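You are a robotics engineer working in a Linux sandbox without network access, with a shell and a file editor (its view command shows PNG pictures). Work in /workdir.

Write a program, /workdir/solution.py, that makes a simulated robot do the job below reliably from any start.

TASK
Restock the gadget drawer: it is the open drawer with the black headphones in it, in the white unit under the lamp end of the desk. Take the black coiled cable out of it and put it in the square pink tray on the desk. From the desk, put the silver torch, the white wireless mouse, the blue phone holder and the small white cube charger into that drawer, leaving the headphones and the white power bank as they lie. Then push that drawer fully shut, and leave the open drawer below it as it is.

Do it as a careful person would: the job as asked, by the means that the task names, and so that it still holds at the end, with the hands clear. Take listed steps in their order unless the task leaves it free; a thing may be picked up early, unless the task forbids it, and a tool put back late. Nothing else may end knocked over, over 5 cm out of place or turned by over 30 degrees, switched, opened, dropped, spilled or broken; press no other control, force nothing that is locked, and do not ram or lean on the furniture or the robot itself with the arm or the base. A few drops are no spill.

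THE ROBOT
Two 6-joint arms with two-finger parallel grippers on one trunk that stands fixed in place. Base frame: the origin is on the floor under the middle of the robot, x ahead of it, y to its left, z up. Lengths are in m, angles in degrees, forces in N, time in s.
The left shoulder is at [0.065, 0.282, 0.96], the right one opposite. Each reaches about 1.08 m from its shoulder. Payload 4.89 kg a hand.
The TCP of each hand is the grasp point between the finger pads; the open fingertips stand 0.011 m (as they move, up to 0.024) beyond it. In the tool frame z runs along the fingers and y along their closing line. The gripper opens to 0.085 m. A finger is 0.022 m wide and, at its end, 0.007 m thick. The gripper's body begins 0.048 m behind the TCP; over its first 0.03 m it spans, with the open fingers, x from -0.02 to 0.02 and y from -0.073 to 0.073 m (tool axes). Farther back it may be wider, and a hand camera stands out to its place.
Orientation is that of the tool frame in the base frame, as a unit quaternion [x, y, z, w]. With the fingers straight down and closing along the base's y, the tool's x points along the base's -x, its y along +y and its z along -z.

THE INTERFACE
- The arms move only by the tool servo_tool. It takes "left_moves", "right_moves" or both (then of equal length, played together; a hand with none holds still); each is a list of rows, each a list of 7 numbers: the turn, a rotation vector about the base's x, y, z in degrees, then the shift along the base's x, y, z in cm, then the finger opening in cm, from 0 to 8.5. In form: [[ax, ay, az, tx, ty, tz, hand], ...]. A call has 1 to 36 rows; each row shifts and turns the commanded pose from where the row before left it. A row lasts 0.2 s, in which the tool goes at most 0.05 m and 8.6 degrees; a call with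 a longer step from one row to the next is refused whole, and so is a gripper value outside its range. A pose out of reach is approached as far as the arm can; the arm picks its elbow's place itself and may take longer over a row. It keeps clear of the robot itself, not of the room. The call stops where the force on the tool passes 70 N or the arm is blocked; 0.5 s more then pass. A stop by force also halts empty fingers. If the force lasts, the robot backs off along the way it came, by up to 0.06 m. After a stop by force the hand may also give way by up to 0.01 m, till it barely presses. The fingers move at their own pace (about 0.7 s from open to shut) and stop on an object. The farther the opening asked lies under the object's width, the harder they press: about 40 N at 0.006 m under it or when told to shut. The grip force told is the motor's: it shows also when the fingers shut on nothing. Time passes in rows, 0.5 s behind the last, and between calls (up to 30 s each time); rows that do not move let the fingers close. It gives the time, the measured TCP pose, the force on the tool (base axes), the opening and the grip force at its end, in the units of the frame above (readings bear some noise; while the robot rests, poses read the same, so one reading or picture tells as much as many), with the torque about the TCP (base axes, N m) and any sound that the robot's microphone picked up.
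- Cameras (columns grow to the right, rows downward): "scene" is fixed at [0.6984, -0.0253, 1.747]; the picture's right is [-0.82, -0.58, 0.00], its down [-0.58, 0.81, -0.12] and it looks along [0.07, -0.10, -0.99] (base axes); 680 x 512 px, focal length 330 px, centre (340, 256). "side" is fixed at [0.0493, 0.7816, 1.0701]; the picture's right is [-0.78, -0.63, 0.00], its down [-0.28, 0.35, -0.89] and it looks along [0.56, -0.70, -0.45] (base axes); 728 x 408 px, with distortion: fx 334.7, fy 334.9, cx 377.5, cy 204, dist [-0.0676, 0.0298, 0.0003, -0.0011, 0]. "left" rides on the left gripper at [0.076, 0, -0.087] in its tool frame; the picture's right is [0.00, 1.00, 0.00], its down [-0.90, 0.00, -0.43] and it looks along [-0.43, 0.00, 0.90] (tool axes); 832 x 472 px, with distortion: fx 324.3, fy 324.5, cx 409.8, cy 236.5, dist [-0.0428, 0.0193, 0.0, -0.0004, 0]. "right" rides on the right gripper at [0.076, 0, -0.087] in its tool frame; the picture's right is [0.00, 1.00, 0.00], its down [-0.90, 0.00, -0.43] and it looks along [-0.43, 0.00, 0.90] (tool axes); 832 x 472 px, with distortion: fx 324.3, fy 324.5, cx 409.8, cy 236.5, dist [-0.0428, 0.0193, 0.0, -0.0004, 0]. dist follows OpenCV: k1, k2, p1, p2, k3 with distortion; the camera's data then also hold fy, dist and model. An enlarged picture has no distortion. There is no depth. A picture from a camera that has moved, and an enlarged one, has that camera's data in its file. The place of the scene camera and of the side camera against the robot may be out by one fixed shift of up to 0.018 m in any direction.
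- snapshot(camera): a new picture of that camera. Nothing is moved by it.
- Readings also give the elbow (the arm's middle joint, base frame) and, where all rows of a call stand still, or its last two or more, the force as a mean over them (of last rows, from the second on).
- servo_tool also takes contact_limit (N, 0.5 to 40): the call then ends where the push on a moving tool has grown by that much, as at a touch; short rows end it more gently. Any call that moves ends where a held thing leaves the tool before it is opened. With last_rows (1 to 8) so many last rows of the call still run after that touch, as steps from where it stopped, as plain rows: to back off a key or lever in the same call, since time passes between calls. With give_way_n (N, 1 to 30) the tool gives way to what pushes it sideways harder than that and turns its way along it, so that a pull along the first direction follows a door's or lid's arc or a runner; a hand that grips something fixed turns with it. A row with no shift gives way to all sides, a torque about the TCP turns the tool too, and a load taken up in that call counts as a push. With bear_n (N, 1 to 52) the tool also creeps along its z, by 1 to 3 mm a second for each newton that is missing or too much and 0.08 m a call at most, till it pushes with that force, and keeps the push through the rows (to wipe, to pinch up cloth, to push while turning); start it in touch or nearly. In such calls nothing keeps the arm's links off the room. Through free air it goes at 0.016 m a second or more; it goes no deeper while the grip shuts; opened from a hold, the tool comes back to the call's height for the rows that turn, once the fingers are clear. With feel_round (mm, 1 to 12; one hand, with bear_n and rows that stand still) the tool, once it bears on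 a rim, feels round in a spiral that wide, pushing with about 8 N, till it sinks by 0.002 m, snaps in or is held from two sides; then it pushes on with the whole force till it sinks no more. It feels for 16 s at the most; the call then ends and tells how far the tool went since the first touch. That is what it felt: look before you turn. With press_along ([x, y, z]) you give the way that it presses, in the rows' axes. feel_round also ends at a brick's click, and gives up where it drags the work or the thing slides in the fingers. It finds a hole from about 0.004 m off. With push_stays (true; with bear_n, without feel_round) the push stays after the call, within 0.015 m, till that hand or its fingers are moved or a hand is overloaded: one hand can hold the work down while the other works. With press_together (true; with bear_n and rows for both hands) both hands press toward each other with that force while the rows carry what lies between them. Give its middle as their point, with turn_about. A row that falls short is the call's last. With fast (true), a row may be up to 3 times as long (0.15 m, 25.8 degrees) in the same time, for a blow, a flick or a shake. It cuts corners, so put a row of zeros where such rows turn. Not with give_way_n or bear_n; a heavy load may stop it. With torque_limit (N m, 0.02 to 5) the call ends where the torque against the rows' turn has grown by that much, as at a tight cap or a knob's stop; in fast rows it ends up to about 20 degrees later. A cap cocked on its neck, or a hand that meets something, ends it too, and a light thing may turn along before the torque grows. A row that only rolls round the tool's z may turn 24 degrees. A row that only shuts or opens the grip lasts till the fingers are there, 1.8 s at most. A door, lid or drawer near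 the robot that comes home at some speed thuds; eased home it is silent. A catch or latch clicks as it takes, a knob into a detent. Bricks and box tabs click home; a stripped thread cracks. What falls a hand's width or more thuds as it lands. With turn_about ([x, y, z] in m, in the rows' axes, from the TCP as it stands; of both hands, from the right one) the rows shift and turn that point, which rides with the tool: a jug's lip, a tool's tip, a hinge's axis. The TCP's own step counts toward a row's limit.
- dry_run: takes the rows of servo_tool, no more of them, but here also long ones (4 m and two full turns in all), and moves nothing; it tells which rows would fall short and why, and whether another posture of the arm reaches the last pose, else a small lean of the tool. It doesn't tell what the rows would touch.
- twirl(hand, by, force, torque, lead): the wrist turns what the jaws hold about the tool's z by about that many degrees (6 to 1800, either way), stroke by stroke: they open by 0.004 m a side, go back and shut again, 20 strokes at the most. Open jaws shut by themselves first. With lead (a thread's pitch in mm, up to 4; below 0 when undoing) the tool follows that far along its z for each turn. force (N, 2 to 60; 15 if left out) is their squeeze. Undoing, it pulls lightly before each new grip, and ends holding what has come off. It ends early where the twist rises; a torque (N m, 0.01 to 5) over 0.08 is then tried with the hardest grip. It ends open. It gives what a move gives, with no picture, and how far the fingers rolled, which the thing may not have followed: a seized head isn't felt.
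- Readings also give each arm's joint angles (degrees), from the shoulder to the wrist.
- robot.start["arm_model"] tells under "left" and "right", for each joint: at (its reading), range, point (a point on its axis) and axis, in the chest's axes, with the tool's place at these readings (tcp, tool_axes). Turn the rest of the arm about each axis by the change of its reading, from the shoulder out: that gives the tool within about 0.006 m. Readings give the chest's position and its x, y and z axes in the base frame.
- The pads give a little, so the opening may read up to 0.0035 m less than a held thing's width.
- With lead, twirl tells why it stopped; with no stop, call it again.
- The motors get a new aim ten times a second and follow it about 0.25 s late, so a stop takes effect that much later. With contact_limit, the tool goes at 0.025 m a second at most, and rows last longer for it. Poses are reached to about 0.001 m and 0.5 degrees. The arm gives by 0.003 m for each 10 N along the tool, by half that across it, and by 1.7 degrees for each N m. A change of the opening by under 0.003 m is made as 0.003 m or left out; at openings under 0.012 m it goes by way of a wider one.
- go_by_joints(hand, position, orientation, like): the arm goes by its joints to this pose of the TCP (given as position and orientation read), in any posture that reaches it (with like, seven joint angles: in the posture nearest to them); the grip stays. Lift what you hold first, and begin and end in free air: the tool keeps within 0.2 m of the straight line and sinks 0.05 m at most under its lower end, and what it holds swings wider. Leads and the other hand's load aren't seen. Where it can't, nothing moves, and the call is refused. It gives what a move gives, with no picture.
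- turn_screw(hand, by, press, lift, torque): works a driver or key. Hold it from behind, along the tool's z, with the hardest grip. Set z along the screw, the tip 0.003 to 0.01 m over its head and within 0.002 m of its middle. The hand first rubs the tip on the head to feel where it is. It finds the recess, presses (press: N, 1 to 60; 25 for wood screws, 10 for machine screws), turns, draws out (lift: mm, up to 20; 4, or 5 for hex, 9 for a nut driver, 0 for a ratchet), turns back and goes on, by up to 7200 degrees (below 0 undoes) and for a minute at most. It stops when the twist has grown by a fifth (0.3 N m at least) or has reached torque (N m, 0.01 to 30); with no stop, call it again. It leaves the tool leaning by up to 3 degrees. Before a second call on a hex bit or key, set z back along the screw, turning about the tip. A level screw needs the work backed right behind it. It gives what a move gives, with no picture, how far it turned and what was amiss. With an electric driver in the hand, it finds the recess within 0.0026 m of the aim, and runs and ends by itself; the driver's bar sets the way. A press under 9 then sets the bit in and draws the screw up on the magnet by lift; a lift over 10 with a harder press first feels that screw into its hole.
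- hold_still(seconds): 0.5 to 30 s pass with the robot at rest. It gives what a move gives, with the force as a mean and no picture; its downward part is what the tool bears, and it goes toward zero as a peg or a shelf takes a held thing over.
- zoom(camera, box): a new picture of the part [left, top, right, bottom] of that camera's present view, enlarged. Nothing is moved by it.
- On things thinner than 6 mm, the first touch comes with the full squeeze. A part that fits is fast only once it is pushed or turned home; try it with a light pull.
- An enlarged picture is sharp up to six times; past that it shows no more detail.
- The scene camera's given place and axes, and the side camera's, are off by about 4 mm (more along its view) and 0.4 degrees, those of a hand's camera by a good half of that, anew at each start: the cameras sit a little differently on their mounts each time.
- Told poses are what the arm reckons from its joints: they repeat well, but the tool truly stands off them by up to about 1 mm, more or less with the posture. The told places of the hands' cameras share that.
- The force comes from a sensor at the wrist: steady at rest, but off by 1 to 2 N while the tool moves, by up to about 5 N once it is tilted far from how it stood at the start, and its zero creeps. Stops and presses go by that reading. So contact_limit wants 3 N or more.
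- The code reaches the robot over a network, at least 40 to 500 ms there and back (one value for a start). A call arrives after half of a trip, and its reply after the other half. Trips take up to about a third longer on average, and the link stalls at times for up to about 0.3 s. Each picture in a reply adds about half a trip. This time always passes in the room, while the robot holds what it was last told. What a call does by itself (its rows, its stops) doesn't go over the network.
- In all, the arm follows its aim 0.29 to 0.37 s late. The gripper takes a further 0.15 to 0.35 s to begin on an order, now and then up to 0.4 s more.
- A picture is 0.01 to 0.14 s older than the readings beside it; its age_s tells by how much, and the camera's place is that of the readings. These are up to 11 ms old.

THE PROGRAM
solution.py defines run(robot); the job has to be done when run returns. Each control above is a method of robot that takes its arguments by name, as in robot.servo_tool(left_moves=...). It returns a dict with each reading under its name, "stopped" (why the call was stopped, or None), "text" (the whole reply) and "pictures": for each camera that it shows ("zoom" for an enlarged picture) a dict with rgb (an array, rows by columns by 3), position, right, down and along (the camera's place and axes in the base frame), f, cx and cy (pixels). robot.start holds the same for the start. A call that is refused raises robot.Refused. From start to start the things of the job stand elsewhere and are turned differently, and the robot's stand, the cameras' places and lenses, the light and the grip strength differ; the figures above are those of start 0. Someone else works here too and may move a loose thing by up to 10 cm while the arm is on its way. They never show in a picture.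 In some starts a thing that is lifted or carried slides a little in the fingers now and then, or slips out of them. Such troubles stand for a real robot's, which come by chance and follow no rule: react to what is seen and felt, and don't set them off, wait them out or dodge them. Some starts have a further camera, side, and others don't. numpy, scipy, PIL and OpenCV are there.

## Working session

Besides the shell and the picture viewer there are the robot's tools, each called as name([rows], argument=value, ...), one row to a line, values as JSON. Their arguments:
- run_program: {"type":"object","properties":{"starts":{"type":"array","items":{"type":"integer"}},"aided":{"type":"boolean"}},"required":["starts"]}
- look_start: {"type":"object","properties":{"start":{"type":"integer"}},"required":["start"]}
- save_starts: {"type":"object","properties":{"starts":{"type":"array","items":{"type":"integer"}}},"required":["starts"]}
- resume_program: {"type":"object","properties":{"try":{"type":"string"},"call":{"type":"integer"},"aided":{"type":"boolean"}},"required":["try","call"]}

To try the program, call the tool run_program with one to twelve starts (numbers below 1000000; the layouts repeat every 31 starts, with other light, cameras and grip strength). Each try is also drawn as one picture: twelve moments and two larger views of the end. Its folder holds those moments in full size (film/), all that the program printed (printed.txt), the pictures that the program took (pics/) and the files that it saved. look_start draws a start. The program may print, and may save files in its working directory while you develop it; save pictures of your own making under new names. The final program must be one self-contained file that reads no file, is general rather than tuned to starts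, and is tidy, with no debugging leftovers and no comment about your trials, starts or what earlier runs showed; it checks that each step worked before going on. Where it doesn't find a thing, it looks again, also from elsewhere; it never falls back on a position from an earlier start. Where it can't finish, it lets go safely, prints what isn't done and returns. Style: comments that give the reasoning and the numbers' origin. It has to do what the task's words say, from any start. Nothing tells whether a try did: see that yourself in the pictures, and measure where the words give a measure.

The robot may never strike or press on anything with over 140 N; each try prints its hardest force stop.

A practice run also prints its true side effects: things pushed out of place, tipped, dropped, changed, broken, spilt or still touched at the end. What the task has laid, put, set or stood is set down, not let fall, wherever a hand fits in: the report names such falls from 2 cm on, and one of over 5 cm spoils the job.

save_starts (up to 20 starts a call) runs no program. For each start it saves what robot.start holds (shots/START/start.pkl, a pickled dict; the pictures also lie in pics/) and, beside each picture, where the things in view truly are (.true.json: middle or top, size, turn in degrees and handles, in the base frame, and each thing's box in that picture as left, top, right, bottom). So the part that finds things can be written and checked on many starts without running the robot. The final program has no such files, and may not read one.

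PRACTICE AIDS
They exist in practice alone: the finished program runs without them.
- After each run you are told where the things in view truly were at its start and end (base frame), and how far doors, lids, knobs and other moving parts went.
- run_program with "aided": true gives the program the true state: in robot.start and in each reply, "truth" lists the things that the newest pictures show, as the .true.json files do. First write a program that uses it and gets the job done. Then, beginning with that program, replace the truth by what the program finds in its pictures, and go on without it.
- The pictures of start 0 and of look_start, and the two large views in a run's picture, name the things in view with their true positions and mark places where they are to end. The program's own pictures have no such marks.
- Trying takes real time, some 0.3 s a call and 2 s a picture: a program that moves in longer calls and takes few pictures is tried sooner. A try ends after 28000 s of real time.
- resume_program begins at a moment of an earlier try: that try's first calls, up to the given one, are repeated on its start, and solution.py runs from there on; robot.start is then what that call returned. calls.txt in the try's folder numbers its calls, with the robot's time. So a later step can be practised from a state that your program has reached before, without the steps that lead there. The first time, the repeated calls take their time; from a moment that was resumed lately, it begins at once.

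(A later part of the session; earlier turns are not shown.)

```bash
cd /workdir && cat dev/p1_core.py dev/p2a*.py
```

```text
import itertools
from dataclasses import dataclass, field

import cv2
import numpy as np
from scipy.spatial.transform import Rotation

# ----------------------------------------------------------------------------------------------
# Sizes of the furniture, in metres. Where it stands is found in the pictures at every start.
# The drawer's frame has its origin in the middle of the front's outer face, x into the unit.
# ----------------------------------------------------------------------------------------------
DESK_Z = 0.734
DRAWER_Z = 0.287              # the drawer's floor
WALL_Z = 0.412                # top of its side walls
FRONT_Z = 0.430               # top of its front, beside the grip notch
FRONT_THICK = 0.016
INNER_HALF, OUTER_HALF, FRONT_HALF = 0.145, 0.157, 0.159
OVERHANG = 0.012              # of the desk's edge over the fronts of shut drawers
TRAY_HALF = np.array([0.075, 0.065])
TRAY_HEIGHT, TRAY_WALL, TRAY_FLOOR = 0.030, 0.004, 0.004


class Stuck(Exception):
    """A step cannot be done from the present state."""


class Lost(Stuck):
    """A thing is seen nowhere."""


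# ----------------------------------------------------------------------------------------------
# Geometry. A pose is (x, y, z of the surface under the thing, yaw); a stance of a hand is
# (x, y, z, yaw, pitch, roll) with zero angles for fingers down and the camera on the robot's
# side. Pitch turns about the closing line, so it keeps both pads flat on an upright side.
# ----------------------------------------------------------------------------------------------
FINGERS_DOWN = np.diag([-1.0, 1.0, -1.0])


def wrap(angle, period=360.0):
    return (angle + period / 2) % period - period / 2


def turned(xy, yaw):
    c, s = np.cos(np.radians(yaw)), np.sin(np.radians(yaw))
    xy = np.asarray(xy, float)
    return np.stack([c * xy[..., 0] - s * xy[..., 1], s * xy[..., 0] + c * xy[..., 1]], -1)


def to_world(pose, xy):
    pose = np.asarray(pose, float)
    return pose[..., :2] + turned(xy, pose[..., 3])


def to_local(pose, xy):
    return turned(np.asarray(xy, float)[..., :2] - pose[:2], -pose[3])


def at_height(xy, z):
    xy = np.asarray(xy, float)
    return np.concatenate([xy, np.broadcast_to(z, xy.shape[:-1])[..., None]], -1)


def rectangle(x0, x1, y0, y1):
    return np.array([[x0, y0], [x1, y0], [x1, y1], [x0, y1]], float)


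def circle(x, y, radius, count=16):
    return np.array([x, y]) + turned([radius, 0.0], np.arange(count) * 360.0 / count)


def along_outline(corners, spacing):
    """Evenly spaced points round a polygon."""
    closed = np.vstack([corners, corners[:1]])
    length = np.r_[0, np.cumsum(np.linalg.norm(np.diff(closed, axis=0), axis=1))]
    at = np.linspace(0, length[-1], max(8, int(length[-1] / spacing)), endpoint=False)
    return np.stack([np.interp(at, length, column) for column in closed.T], -1)


def grid(*ranges):
    return np.stack(np.meshgrid(*ranges, indexing="ij"), -1).reshape(-1, len(ranges))


def in_parts(function, rows, most=1500):
    """Applies a function to a long array part by part, which keeps its work small in memory."""
    return np.concatenate([function(part) for part in np.array_split(rows, 1 + len(rows) // most)])


def tool_axes(stance):
    angles = np.asarray(stance, float)[..., 3:] * [1, -1, 1]
    matrices = Rotation.from_euler("ZYX", angles.reshape(-1, 3), degrees=True).as_matrix()
    return (matrices @ FINGERS_DOWN).reshape(angles.shape[:-1] + (3, 3))


def raised(stance, by):
    return stance + np.array([0, 0, by, 0, 0, 0])


def backed(stance, by):
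    """The stance drawn back along the fingers."""
    stance = np.array(stance, float)
    stance[..., :3] -= np.asarray(by)[..., None] * tool_axes(stance)[..., 2]
    return stance


def tip_reach(opening):
    """How far the fingertips stand beyond the TCP: they swing forward on their links."""
    return np.interp(opening, [0, 0.035, 0.06, 0.085], [0.024, 0.023, 0.019, 0.011])


def hand_balls(opening):
    """The hand's outer shape as rows of x, y, z, radius in the tool frame."""
    tip, half = tip_reach(opening), opening / 2
    link_y, link_z = 0.061 + 0.15 * opening, -0.058 - 0.25 * opening
    balls = []
    for side in (-1, 1):
        for x in (-0.011, 0.0, 0.011):
            balls += [[x, side * half, tip, 0], [x, side * (half + 0.007), tip, 0],
                      [x, side * (half + 0.013), tip - 0.006, 0]]
        for x in (-0.017, 0.0, 0.017):
            balls += [[x, side * (half + 0.032), tip - 0.043, 0], [x, side * link_y, link_z, 0]]
        # The camera stands out on one side of the gripper, a socket on the other.
        balls += [[x, side * 0.015, z, 0] for x, z in
                  [(0.066, -0.095), (0.089, -0.083), (0.101, -0.104), (-0.053, -0.084),
                   (0.02, -0.048), (-0.02, -0.048), (0.04, -0.078), (-0.04, -0.078)]]
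    balls += [[0, 0, z, 0.04] for z in (-0.118, -0.15, -0.18, -0.21, -0.25, -0.28)]
    return np.array(balls)


# ----------------------------------------------------------------------------------------------
# The things. Outlines are in each thing's own frame, x along its length.
# ----------------------------------------------------------------------------------------------
@dataclass
class Hold:
    """One way to take a thing: the point between the pads and the hand's yaw on the thing."""
    point: tuple
    turn: float
    width: float
    cost: float = 0.0


@dataclass
class Thing:
    title: str
    outline: np.ndarray
    height: float
    holds: list = field(default_factory=list)
    slot: tuple = None        # where it is best laid, along the drawer, in the drawer's frame
    most_roll: float = 0.0    # of the hand, with the upper fingertip still low on its side


COIL_X, COIL_OUTER, COIL_INNER = -0.020, 0.0355, 0.0255
CABLE, TORCH, MOUSE, HOLDER, CHARGER = "cable", "torch", "mouse", "holder", "charger"
TRAY, HEADPHONES, POWER_BANK, MUG, BOTTLE = "tray", "headphones", "power bank", "mug", "bottle"
GADGETS = (TORCH, MOUSE, HOLDER, CHARGER)


def mirrored(half_outline):
    """A whole outline, anticlockwise, from its left half listed from back to front."""
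    half_outline = np.array(half_outline, float)
    return np.vstack([half_outline * [1, -1], half_outline[::-1]])


THINGS = {
    # The coil is pinched by its wall, one finger inside: that needs little room in a corner.
    CABLE: Thing("black coiled cable",
                 np.vstack([circle(COIL_X, 0, COIL_OUTER + 0.002)[2:-1],
                            [[0.067, -0.018], [0.067, 0.019]]]), 0.014,
                 [Hold((*(turned([0.030, 0], at) + [COIL_X, 0]), 0.008), at + 90, 0.013,
                       0.3 * abs(at) / 90 + 0.5 * (abs(at) == 60))
                  for at in (60, 90, 120, 150, 180, -150, -120, -90, -60)]),
    TORCH: Thing("silver torch",
                 mirrored([[-0.084, 0.015], [0.022, 0.015], [0.048, 0.022], [0.084, 0.022]]), 0.044,
                 [Hold((0, 0, 0.022), 0, 0.030), Hold((-0.015, 0, 0.022), 0, 0.030, 1.5),
                  Hold((-0.035, 0, 0.022), 0, 0.030, 6.0)],
                 (0.125, 0.066), 21),
    MOUSE: Thing("white wireless mouse",
                 mirrored([[-0.053, 0.010], [-0.042, 0.024], [-0.020, 0.032], [0.036, 0.029],
                           [0.053, 0.017]]), 0.035,
                 [Hold((x, 0, 0.015), 0, 0.060, cost) for x, cost in [(-0.004, 0), (0.010, 2),
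                                                                      (0.024, 5), (-0.018, 4)]],
                 (0.238, 0.0), 14),
    HOLDER: Thing("blue phone holder",
                  mirrored([[-0.0295, 0.009], [-0.017, 0.023], [0.017, 0.023], [0.0295, 0.009]]),
                  0.023,
                  [Hold((0, 0, 0.012), 0, 0.046), Hold((0, 0, 0.012), 90, 0.059, 0.6)],
                  (0.125, 0.004), 14),
    CHARGER: Thing("small white cube charger",
                   mirrored([[-0.0225, 0.007], [-0.0075, 0.014], [0.0225, 0.014]]), 0.026,
                   [Hold((0.0075, 0, 0.013), 0, 0.028), Hold((0, 0, 0.013), 90, 0.045, 2.5)],
                   (0.235, -0.075), 14),
    TRAY: Thing("pink tray", rectangle(-1, 1, -1, 1) * TRAY_HALF, TRAY_HEIGHT),
    HEADPHONES: Thing("black headphones",
                      mirrored([[0.0, 0.0], [0.0, 0.048], [-0.092, 0.048], [-0.092, 0.083],
                                [0.04, 0.083], [0.092, 0.03]]), 0.075),
    POWER_BANK: Thing("white power bank", rectangle(-0.070, 0.070, -0.034, 0.034), 0.017),
    MUG: Thing("mug", circle(0, 0, 0.048), 0.097),
    BOTTLE: Thing("bottle", circle(0, 0, 0.040), 0.217),
}


# ----------------------------------------------------------------------------------------------
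# Free space
# ----------------------------------------------------------------------------------------------
class HeightMap:
    """The room as seen from above: every cell is solid up to its height.

    Whatever is clear at one height is then clear above it too, so a hand that fits at the
    bottom of a vertical move fits all the way.
    """
    CELL = 0.002
    ORIGIN = np.array([0.1, -0.9])
    SHAPE = (650, 800)

    def __init__(self):
        self.height = np.full(self.SHAPE, DRAWER_Z, np.float32)      # no hand goes any lower
        self.levels = self.distances = None

    def cells(self, xy):
        index = np.rint((xy[..., :2] - self.ORIGIN) / self.CELL).astype(int)
        return tuple(np.clip(index[..., k], 0, self.SHAPE[k] - 1) for k in (0, 1))

    def add_mask(self, mask, top):
        self.height[mask] = np.maximum(self.height[mask], top)

    def add(self, pose, outline, top):
        corners = (to_world(pose, outline) - self.ORIGIN)[:, ::-1] / self.CELL
        mask = np.zeros(self.SHAPE, np.uint8)
        cv2.fillPoly(mask, [np.rint(corners * 16).astype(np.int32)], 1, shift=4)
        self.add_mask(mask > 0, top)

    def clearance(self, points):
        """Sideways distance from each point to the nearest solid that reaches its height."""
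        if self.levels is None:
            self.levels = np.unique(self.height)
            # In half cells, as bytes; the last layer is for points over everything.
            self.distances = np.full((len(self.levels) + 1, *self.SHAPE), 255, np.uint8)
            for layer, level in zip(self.distances, self.levels):
                cells = cv2.distanceTransform((self.height < level).astype(np.uint8), cv2.DIST_L2, 5)
                layer[:] = cv2.convertScaleAbs(cells.clip(0, 200), alpha=2)
        level = np.searchsorted(self.levels, points[..., 2])
        return self.distances[(level, *self.cells(points))] * (self.CELL / 2)


# ----------------------------------------------------------------------------------------------
# One arm: its reach, and how it is moved
# ----------------------------------------------------------------------------------------------
class Arm:
    def __init__(self, name, link):
        self.name, self.link = name, link
        self.opening = 0.085
        model = link.robot.start["arm_model"][name]
        point, axis = np.array(model["point"]), np.array(model["axis"])
        across = axis[1]

        def in_plane(a, b):
            return np.linalg.norm(np.cross(a - b, across))

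        self.shoulder = point[0] + link.robot.start["chest position"]
        self.upper, self.fore = in_plane(point[3], point[1]), in_plane(point[4], point[3])
        self.offset = (point[6] - point[0]) @ across
        self.wrist = abs((point[6] - point[5]) @ axis[5])
        self.tool = abs((np.array(model["tcp"]) - point[5]) @ axis[6])

    def reading(self, key):
        return self.link.state[f"{self.name}_{key}"]

    @property
    def stance(self):
        axes = Rotation.from_quat(self.reading("orientation")).as_matrix()
        angles = Rotation.from_matrix(axes @ FINGERS_DOWN).as_euler("ZYX", degrees=True)
        return self.unwound(np.r_[self.reading("position"), angles * [1, -1, 1]])

    def posture(self, stances):
        """Solves the arm, elbow up as it starts, for an array of stances.

        Returns a cost that grows toward the end of its reach (infinite beyond it or a joint's
        range), balls round its wrist and forearm, and its heading.
        """
        axes = tool_axes(stances)
        fingers = axes[..., 2]
        centre = stances[..., :3] - self.tool * fingers
        x, y, _ = np.moveaxis(centre - self.shoulder, -1, 0)
        heading = np.arctan2(y, x) - np.arcsin(np.clip(self.offset / np.hypot(x, y), -1, 1))
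        out = np.stack([np.cos(heading), np.sin(heading), 0 * heading], -1)
        across = np.cross([0, 0, 1], out)
        link = np.cross(fingers, across)
        link /= np.linalg.norm(link, axis=-1, keepdims=True)
        knuckle = centre - self.wrist * link
        wrist = knuckle - self.offset * across
        radial, rise = ((wrist - self.shoulder) * out).sum(-1), wrist[..., 2] - self.shoulder[2]
        cos_bend = ((radial ** 2 + rise ** 2 - self.upper ** 2 - self.fore ** 2)
                    / (2 * self.upper * self.fore))
        bend = np.arccos(np.clip(cos_bend, -1, 1))
        lift = np.arctan2(radial, rise) - np.arctan2(self.fore * np.sin(bend),
                                                     self.upper + self.fore * np.cos(bend))
        elbow = self.shoulder + self.upper * (np.sin(lift)[..., None] * out
                                              + np.cos(lift)[..., None] * [0, 0, 1])
        flex = lift + bend + np.arctan2(link[..., 2], (link * out).sum(-1))
        spin = np.arccos(np.clip(-(axes[..., 0] * link).sum(-1), -1, 1))
        lift, bend, flex, spin = np.degrees([lift, bend, flex, spin])
        balls = np.stack([(centre + knuckle) / 2, knuckle, (knuckle + wrist) / 2, wrist,
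                          0.75 * wrist + 0.25 * elbow, (wrist + elbow) / 2, elbow], -2)
        # The limits keep some degrees off the ends of the joints' ranges, and the wrist off the
        # plate that the arms stand on.
        at_plate = ((balls[..., 0] < np.interp(balls[..., 2], [0.64, 0.70], [0.16, 0.235]))
                    & (abs(balls[..., 2] - 0.78) < 0.135))
        fits = ((bend > 11) & (bend < 158) & (lift < 109) & (flex < 255) & (spin < 168)
                & ~at_plate[..., :4].any(-1))
        cost = (np.maximum(0, 32 - bend) / 10) ** 2 + (np.maximum(0, spin - 100) / 60) ** 2
        return np.where(fits, cost, np.inf), balls, np.degrees(heading)

    def unwound(self, stance):
        """The same stance with the yaw that the last joint reaches without passing its stop."""
        heading = self.posture(stance)[2]
        stance = stance.copy()
        stance[..., 3] = heading + wrap(stance[..., 3] - heading)
        return stance

    def room(self, world, stances, opening, load=None, headroom=0.002):
        """Cost of the postures, and the least clearance of hand, wrist and load in each."""
        cost, links, _ = self.posture(stances)
        room = np.zeros(cost.shape)
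        fits = np.isfinite(cost)
        balls = hand_balls(opening)
        if load is not None:
            balls = np.vstack([balls, np.c_[load, np.zeros(len(load))]])
< truncated lines 327-681 >
...osen, None] - sheet.nadir, turns[chosen, None],
                     poses[chosen, 2:3] - np.float32(sheet.z))
            for total, part in zip(sums, parts):
                total[:, chosen] += vote[chosen] * np.array(part.rate(sheet, *where))
    # What is hidden speaks neither for nor against a pose, as long as most of it is seen.
    return np.array([part.weight for part in parts]) @ (sums[:, 0] / np.maximum(sums[:, 1], 0.7))


def refined(parts, sheets, pose, size):
    """Climbs from a pose to the best one near it. Size is how far the thing's ends stand out."""
    for step, count in ((0.0015, 4), (0.001, 1), (0.0005, 2)):
        steps = np.arange(-count, count + 1) * step
        moves = grid(steps, steps, [0], np.degrees(steps / size))
        for _ in range(3):
            ratings = likeness(parts, sheets, pose + moves)
            pose = pose + moves[ratings.argmax()]
            if abs(moves[ratings.argmax()] / moves.max(0).clip(1e-9)).max() < 1:
                break
    return pose, ratings.max()


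def rough_fits(parts, sheets, poses, size, period=360.0, most=6, doubt=lambda poses: 0.0):
    """The likeliest few of the poses that are unlike each other.

    Most poses lie on the bare desk, so after each part of the looks the worse half is dropped.
    """
    ratings = np.zeros(len(poses), np.float32)
    for part in parts:
        ratings += in_parts(lambda some: likeness([part], sheets, some), poses, 8000)
        kept = np.sort(np.argsort(-ratings)[:max(8000, len(poses) // 2)])
        poses, ratings = poses[kept], ratings[kept]
    ratings -= in_parts(lambda some: doubt(some) + np.zeros(len(some)), poses)
    fits = []
    for _ in range(most):
        fits.append(poses[ratings.argmax()].astype(float).round(5))
        ratings[(np.linalg.norm(poses[:, :2] - fits[-1][:2], axis=1) < 0.01)
                & (abs(wrap(poses[:, 3] - fits[-1][3], period)) < np.degrees(0.014 / size))] = -9
    return fits


# ----------------------------------------------------------------------------------------------
# Pictures. Places in a level plane are complex numbers x + iy here, which keeps turning short.
# ----------------------------------------------------------------------------------------------
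def as_complex(xy):
    xy = np.asarray(xy, np.float32)
    return xy[..., 0] + 1j * xy[..., 1]


def ramp(value, low, high):
    return np.clip((value - low) / (high - low), 0, 1)


def blurred(image, sigma):
    return cv2.GaussianBlur(image, (0, 0), sigma)


class Camera:
    """A hand's camera. It sits a few millimetres off its told place; its own fingers show how."""
    MOUNT = np.array([0.076, 0, -0.087])
    AXES = np.array([[0, 1, 0], [-0.9026, 0, -0.4305], [-0.4305, 0, 0.9026]])
    # Edges of an open finger's pad as they appear in pictures, in the tool frame: from, to, and
    # the way to the brighter side.
    PAD_EDGES = np.array([[[-0.0126, 0.0435, -0.020], [-0.0126, 0.0435, 0.007], [-1, 0, 0]],
                          [[-0.0070, 0.0435, 0.0128], [0.0070, 0.0435, 0.0128], [0, 0, 1]],
                          [[0.0085, 0.0457, -0.022], [0.0085, 0.0457, 0.007], [0, 1, 0]],
                          [[0.0045, 0.0465, -0.0242], [0.0045, 0.0495, -0.0242], [1, 0, 0]]])

    def __init__(self, picture):
        self.focal = np.array([picture["f"], picture.get("fy", picture["f"])])
        self.centre = np.array([picture["cx"], picture["cy"]])
        self.distortion = picture.get("dist", [0.0] * 5)
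        self.shift = np.zeros(3)
        self.samples = []

    def pixels(self, rays):
        x, y, depth = np.moveaxis(rays, -1, 0)
        x, y = (np.clip(value / np.maximum(depth, 1e-3), -2, 2) for value in (x, y))
        k1, k2, p1, p2, k3 = self.distortion
        r2 = x * x + y * y
        bulge = 1 + r2 * (k1 + r2 * (k2 + r2 * k3)) + 2 * (p1 * y + p2 * x)
        pixels = np.stack([x * bulge + p2 * r2, y * bulge + p1 * r2], -1) * self.focal + self.centre
        return pixels.astype(np.float32)

    def calibrate(self, picture):
        """Takes a picture of the open fingers. The brightest of a few has nothing dark behind them."""
        if len(self.samples) == 3:
            return
        self.samples.append(picture["rgb"].mean(2, dtype=np.float32))
        grey = blurred(np.max(self.samples, 0), 1.0)
        points = both_sides(np.vstack([np.linspace(a, b, 10) + side * 0.0005 * normal
                                       for side in (1, -1) for a, b, normal in self.PAD_EDGES]))
        self.shift = np.zeros(3)
        for steps in (np.arange(-10, 11) * 0.0008, np.arange(-4, 5) * 0.0002):
            shifts = self.shift + grid(steps, steps, steps)
            where = self.pixels((points - self.MOUNT - shifts[:, None]) @ self.AXES.T)
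            values = cv2.remap(grey, where, None, cv2.INTER_LINEAR).reshape(len(shifts), 2, 2, -1)
            contrast = np.sqrt(np.maximum(0, values[:, :, 0] - values[:, :, 1]))
            self.shift = shifts[contrast.mean((1, 2)).argmax()]

    def unhidden(self, shape, opening):
        """Mask of the pixels that the hand itself leaves free."""
        tip, half = tip_reach(opening), opening / 2
        pad = grid([-0.013, 0.009], [half + 0.001, half + 0.009], [tip + 0.002, tip - 0.036])
        back = grid([-0.010, 0.008], [half + 0.005, half + 0.017], [tip - 0.012, tip - 0.04])
        joint = grid([-0.019, 0.016], [half + 0.002, half + 0.028], [tip - 0.044])
        root = grid([-0.019, 0.016], [0.008, 0.066 + 0.15 * opening], [-0.062 - 0.25 * opening])
        palm = grid([-0.018, 0.018], [0, 0.04], [-0.052, -0.06])
        mask = np.ones(shape, np.float32)
        for part, side in itertools.product((pad, back, np.vstack([joint, root]), palm), (1, -1)):
            corners = self.pixels((part * [1, side, 1] - self.MOUNT - self.shift) @ self.AXES.T)
            cv2.fillConvexPoly(mask, cv2.convexHull(corners.astype(np.int32)), 0)
        return cv2.erode(mask, np.ones((7, 7)))


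class View:
    """One picture of a hand's camera."""

    def __init__(self, camera, picture, opening):
        self.camera, self.sheets = camera, {}
        self.axes = np.array([picture[key] for key in ("right", "down", "along")])
        self.position = picture["position"] + camera.AXES @ camera.shift @ self.axes
        rgb = picture["rgb"].astype(np.float32)
        self.unhidden = camera.unhidden(rgb.shape[:2], opening)
        # Desk and drawer are white, and fill much of every picture: they give the exposure and
        # the colour cast.
        pixels = rgb[::4, ::4][self.unhidden[::4, ::4] > 0]
        pale = (np.ptp(pixels, axis=1) < 0.16 * pixels.max(1)) & (pixels.min(1) > 90)
        pixels = pixels[pale] if pale.sum() > 200 else pixels
        unclipped = pixels[pixels.max(1) <= max(250, np.percentile(pixels.max(1), 10))]
        cast = np.median(unclipped / unclipped.mean(1, keepdims=True).clip(1), axis=0)
        self.rgb = blurred(rgb, 0.6) / (cast * np.median(pixels)).astype(np.float32)

    def project(self, points):
        return self.camera.pixels((points - self.position) @ self.axes.T)


def sharp_slope(layer, faint):
    """Direction of rise at sharp edges, about 1 long wherever the rise is well over faint.

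    White things on white have no strong edges, so any clear one counts in full. What a coarser
    slope explains is taken off: that is the soft shadow round every thing.
    """
    fine, coarse = ((cv2.Sobel(smooth, -1, 1, 0) + 1j * cv2.Sobel(smooth, -1, 0, 1)) / 8
                    for smooth in (blurred(layer, S1), blurred(layer, S2)))
    size = abs(fine) + 1e-6
    sharp = np.maximum(0, size - KC * abs(coarse))
    return fine / size * sharp ** 2 / (cv2.dilate(sharp, np.ones((DIL, DIL))) ** 2 + faint ** 2)


class Sheet:
    """A view laid flat on a level plane, a pixel to the millimetre, as maps of what is seen."""
    PIXEL = 0.001

    def __init__(self, view, z, low, high):
        self.z, self.corner = z, as_complex(low)
        self.nadir, self.altitude = as_complex(view.position), np.float32(view.position[2] - z)
        x, y = np.meshgrid(*(np.arange(a, b, self.PIXEL) for a, b in zip(low, high)))
        where = view.project(np.stack([x, y, np.full_like(x, z)], -1))
        rgb = cv2.remap(view.rgb, where, None, cv2.INTER_LINEAR, borderMode=cv2.BORDER_REPLICATE)
        seen = cv2.erode(cv2.remap(view.unhidden, where, None, cv2.INTER_NEAREST), np.ones((5, 5)))
        grey = rgb.mean(2)
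        brighter, warmer = sharp_slope(grey, TAU), sharp_slope(rgb[..., 0] - rgb[..., 2], 2 * TAU)
        around = cv2.morphologyEx(grey, cv2.MORPH_CLOSE, np.ones((9, 9)))
        red, green, blue = cv2.split(blurred(rgb, 0.8))
        top = np.maximum(np.maximum(red, green), blue)
        scale = top + 0.1
        self.rgb = rgb
        self.maps = {name: layer * seen for name, layer in dict(
            seen=1, brighter=brighter, darker=-brighter, warmer=warmer, cooler=-warmer,
            busy=ramp(cv2.dilate(abs(brighter), np.ones((3, 3))), 0.4, 0.8),
            seam=blurred(ramp(1 - grey / (around + 0.01), 0.06, 0.25), 0.7),
            dark=ramp(top, 0.62, 0.42),
            tint=ramp((top - np.minimum(np.minimum(red, green), blue)) / scale, 0.09, 0.17),
            blue=ramp((blue - red) / scale, 0.2, 0.35),
            pink=ramp((red - green) / scale, 0.07, 0.16),
            green=ramp((green - np.maximum(red, blue)) / scale, 0.06, 0.16)).items()}

    def map(self, name, soft=False):
        """The soft maps let a rough search, in steps of some millimetres, still find things."""
        key = (name, soft) if soft else name
        if key not in self.maps:
            layer = self.maps[key[0]]
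            if not soft:
                self.maps[key] = cv2.blur(layer, (int(name[1] / self.PIXEL),) * 2)
            elif np.iscomplexobj(layer):
                self.maps[key] = SG * (blurred(layer.real, SB) + 1j * blurred(layer.imag, SB))
            else:
                self.maps[key] = blurred(layer, SB) * (1.4 if name == "seam" else 1)
        return self.maps[key]

    def vote(self, places):
        """How much this view counts at some places: near views count most."""
        places = places - self.nadir
        seen = self.read(("seen", 0.04), places.reshape(-1, 1))[:, 0]
        return (0.02 + seen) / (abs(places) ** 2 + self.altitude ** 2) ** 2

    def read(self, name, places, soft=False):
        """A map's values at a table of places, given from the point under the camera."""
        layer = self.map(name, soft)
        where = ((places + (self.nadir - self.corner)) * (1 / self.PIXEL)).astype(np.complex64)
        values = cv2.remap(layer[..., None].view(np.float32), where[..., None].view(np.float32),
                           None, cv2.INTER_LINEAR)
        return values.view(layer.dtype).reshape(places.shape)


def dotted(corners, spacing, closed):
    """Points along a line of corners, and the normals on its right: outward, if it runs anticlockwise."""
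    corners = as_complex(corners)
    starts = corners if closed else corners[:-1]
    sides = np.roll(corners, -1)[:len(starts)] - starts
    ends = np.cumsum(abs(sides))
    count = max(2, round(ends[-1] / spacing))
    at = (np.arange(count, dtype=np.float32) + 0.5) / count * ends[-1]
    side = np.searchsorted(ends, at)
    direction = sides[side] / abs(sides[side])
    return (starts + sides)[side] - (ends[side] - at) * direction, -1j * direction


class Rim:
    """Part of a thing's silhouette, and how the picture changes in crossing it inward.

    Its profile lists (inset, height) pairs; the camera sees whichever stands out farthest.
    """

    def __init__(self, corners, profile, change, weight, spacing=0.005, closed=True):
        self.points, self.normals = dotted(corners, spacing, closed)
        self.profile, self.change, self.weight = np.array(profile, np.float32), change, weight

    def rate(self, sheet, at, turn, lift, soft):
        thin = slice(None, None, 2 if soft and len(self.points) > 16 else 1)
        normal, foot = self.normals[thin] * turn, at + self.points[thin] * turn
        out = (foot * normal.conj()).real
        rim = farthest = None
        for inset, height in self.profile:
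            zoom = sheet.altitude / (sheet.altitude - height - lift)
            layer, reach = (foot - inset * normal) * zoom, (out - inset) * zoom
            rim = layer if rim is None else np.where(reach > farthest, layer, rim)
            farthest = reach if farthest is None else np.maximum(reach, farthest)
        rating = -(sheet.read(self.change, rim, soft) * normal.conj()).real
        return rating.mean(1), sheet.read("seen", rim, soft).mean(1)


class Marks:
    """Points on or beside a thing, as x, y, height, where a map should be high, or low."""

    def __init__(self, points, colour, weight):
        points = np.array(points, np.float32)
        self.points, self.heights = as_complex(points), points[:, 2]
        self.colour, self.weight = colour, weight

    def rate(self, sheet, at, turn, lift, soft):
        places = (at + self.points * turn) * (sheet.altitude / (sheet.altitude - self.heights - lift))
        return sheet.read(self.colour, places, soft).mean(1), sheet.read("seen", places, soft).mean(1)


def likeness(parts, sheets, poses, soft=False, detail=False):
    """How well a thing in each of the poses explains the sheets, from about 0 to 1."""
    poses = np.asarray(poses, np.float32).reshape(-1, 4)
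    centres, turns = as_complex(poses), np.exp(1j * np.radians(poses[:, 3]))
    votes = np.array([sheet.vote(centres) for sheet in sheets])
    votes /= votes.max(0)
    sums = np.zeros((len(parts), 2, len(poses)), np.float32)
    for sheet, vote in zip(sheets, votes):
        chosen = np.flatnonzero(vote > (0.7 if soft else 0.25))
        if len(chosen):
            where = (centres[chosen, None] - sheet.nadir, turns[chosen, None], poses[chosen, 2:3] - np.float32(sheet.z))
            for total, part in zip(sums, parts):
                total[:, chosen] += vote[chosen] * np.array(part.rate(sheet, *where, soft))
    # What is hidden speaks neither for nor against a pose, as long as most of it is seen.
    ratings = sums[:, 0] / np.maximum(sums[:, 1], 0.7)
    if detail: return ratings, sums[:, 1]
    return np.array([part.weight for part in parts]) @ ratings


def refined(parts, sheets, pose, size):
    """Climbs from a pose to the best one near it. Size is how far the thing's ends stand out."""
    for step in (0.002, 0.001, 0.0005):
        moves = grid(*[np.arange(-2, 3)] * 2, [0], np.arange(-2, 3)) * [step, step, 0, np.degrees(step / size)]
        for _ in range(3):
            ratings = likeness(parts, sheets, pose + moves)
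            pose = pose + moves[ratings.argmax()]
            if abs(moves[ratings.argmax()] / moves.max(0).clip(1e-9)).max() < 1:
                break
    return pose, ratings.max()
import os;S1,S2,KC,DIL,TAU,SB,SG=eval(os.environ.get('P','1.0,3.5,0.8,5,0.004,2.0,2.0'))
```

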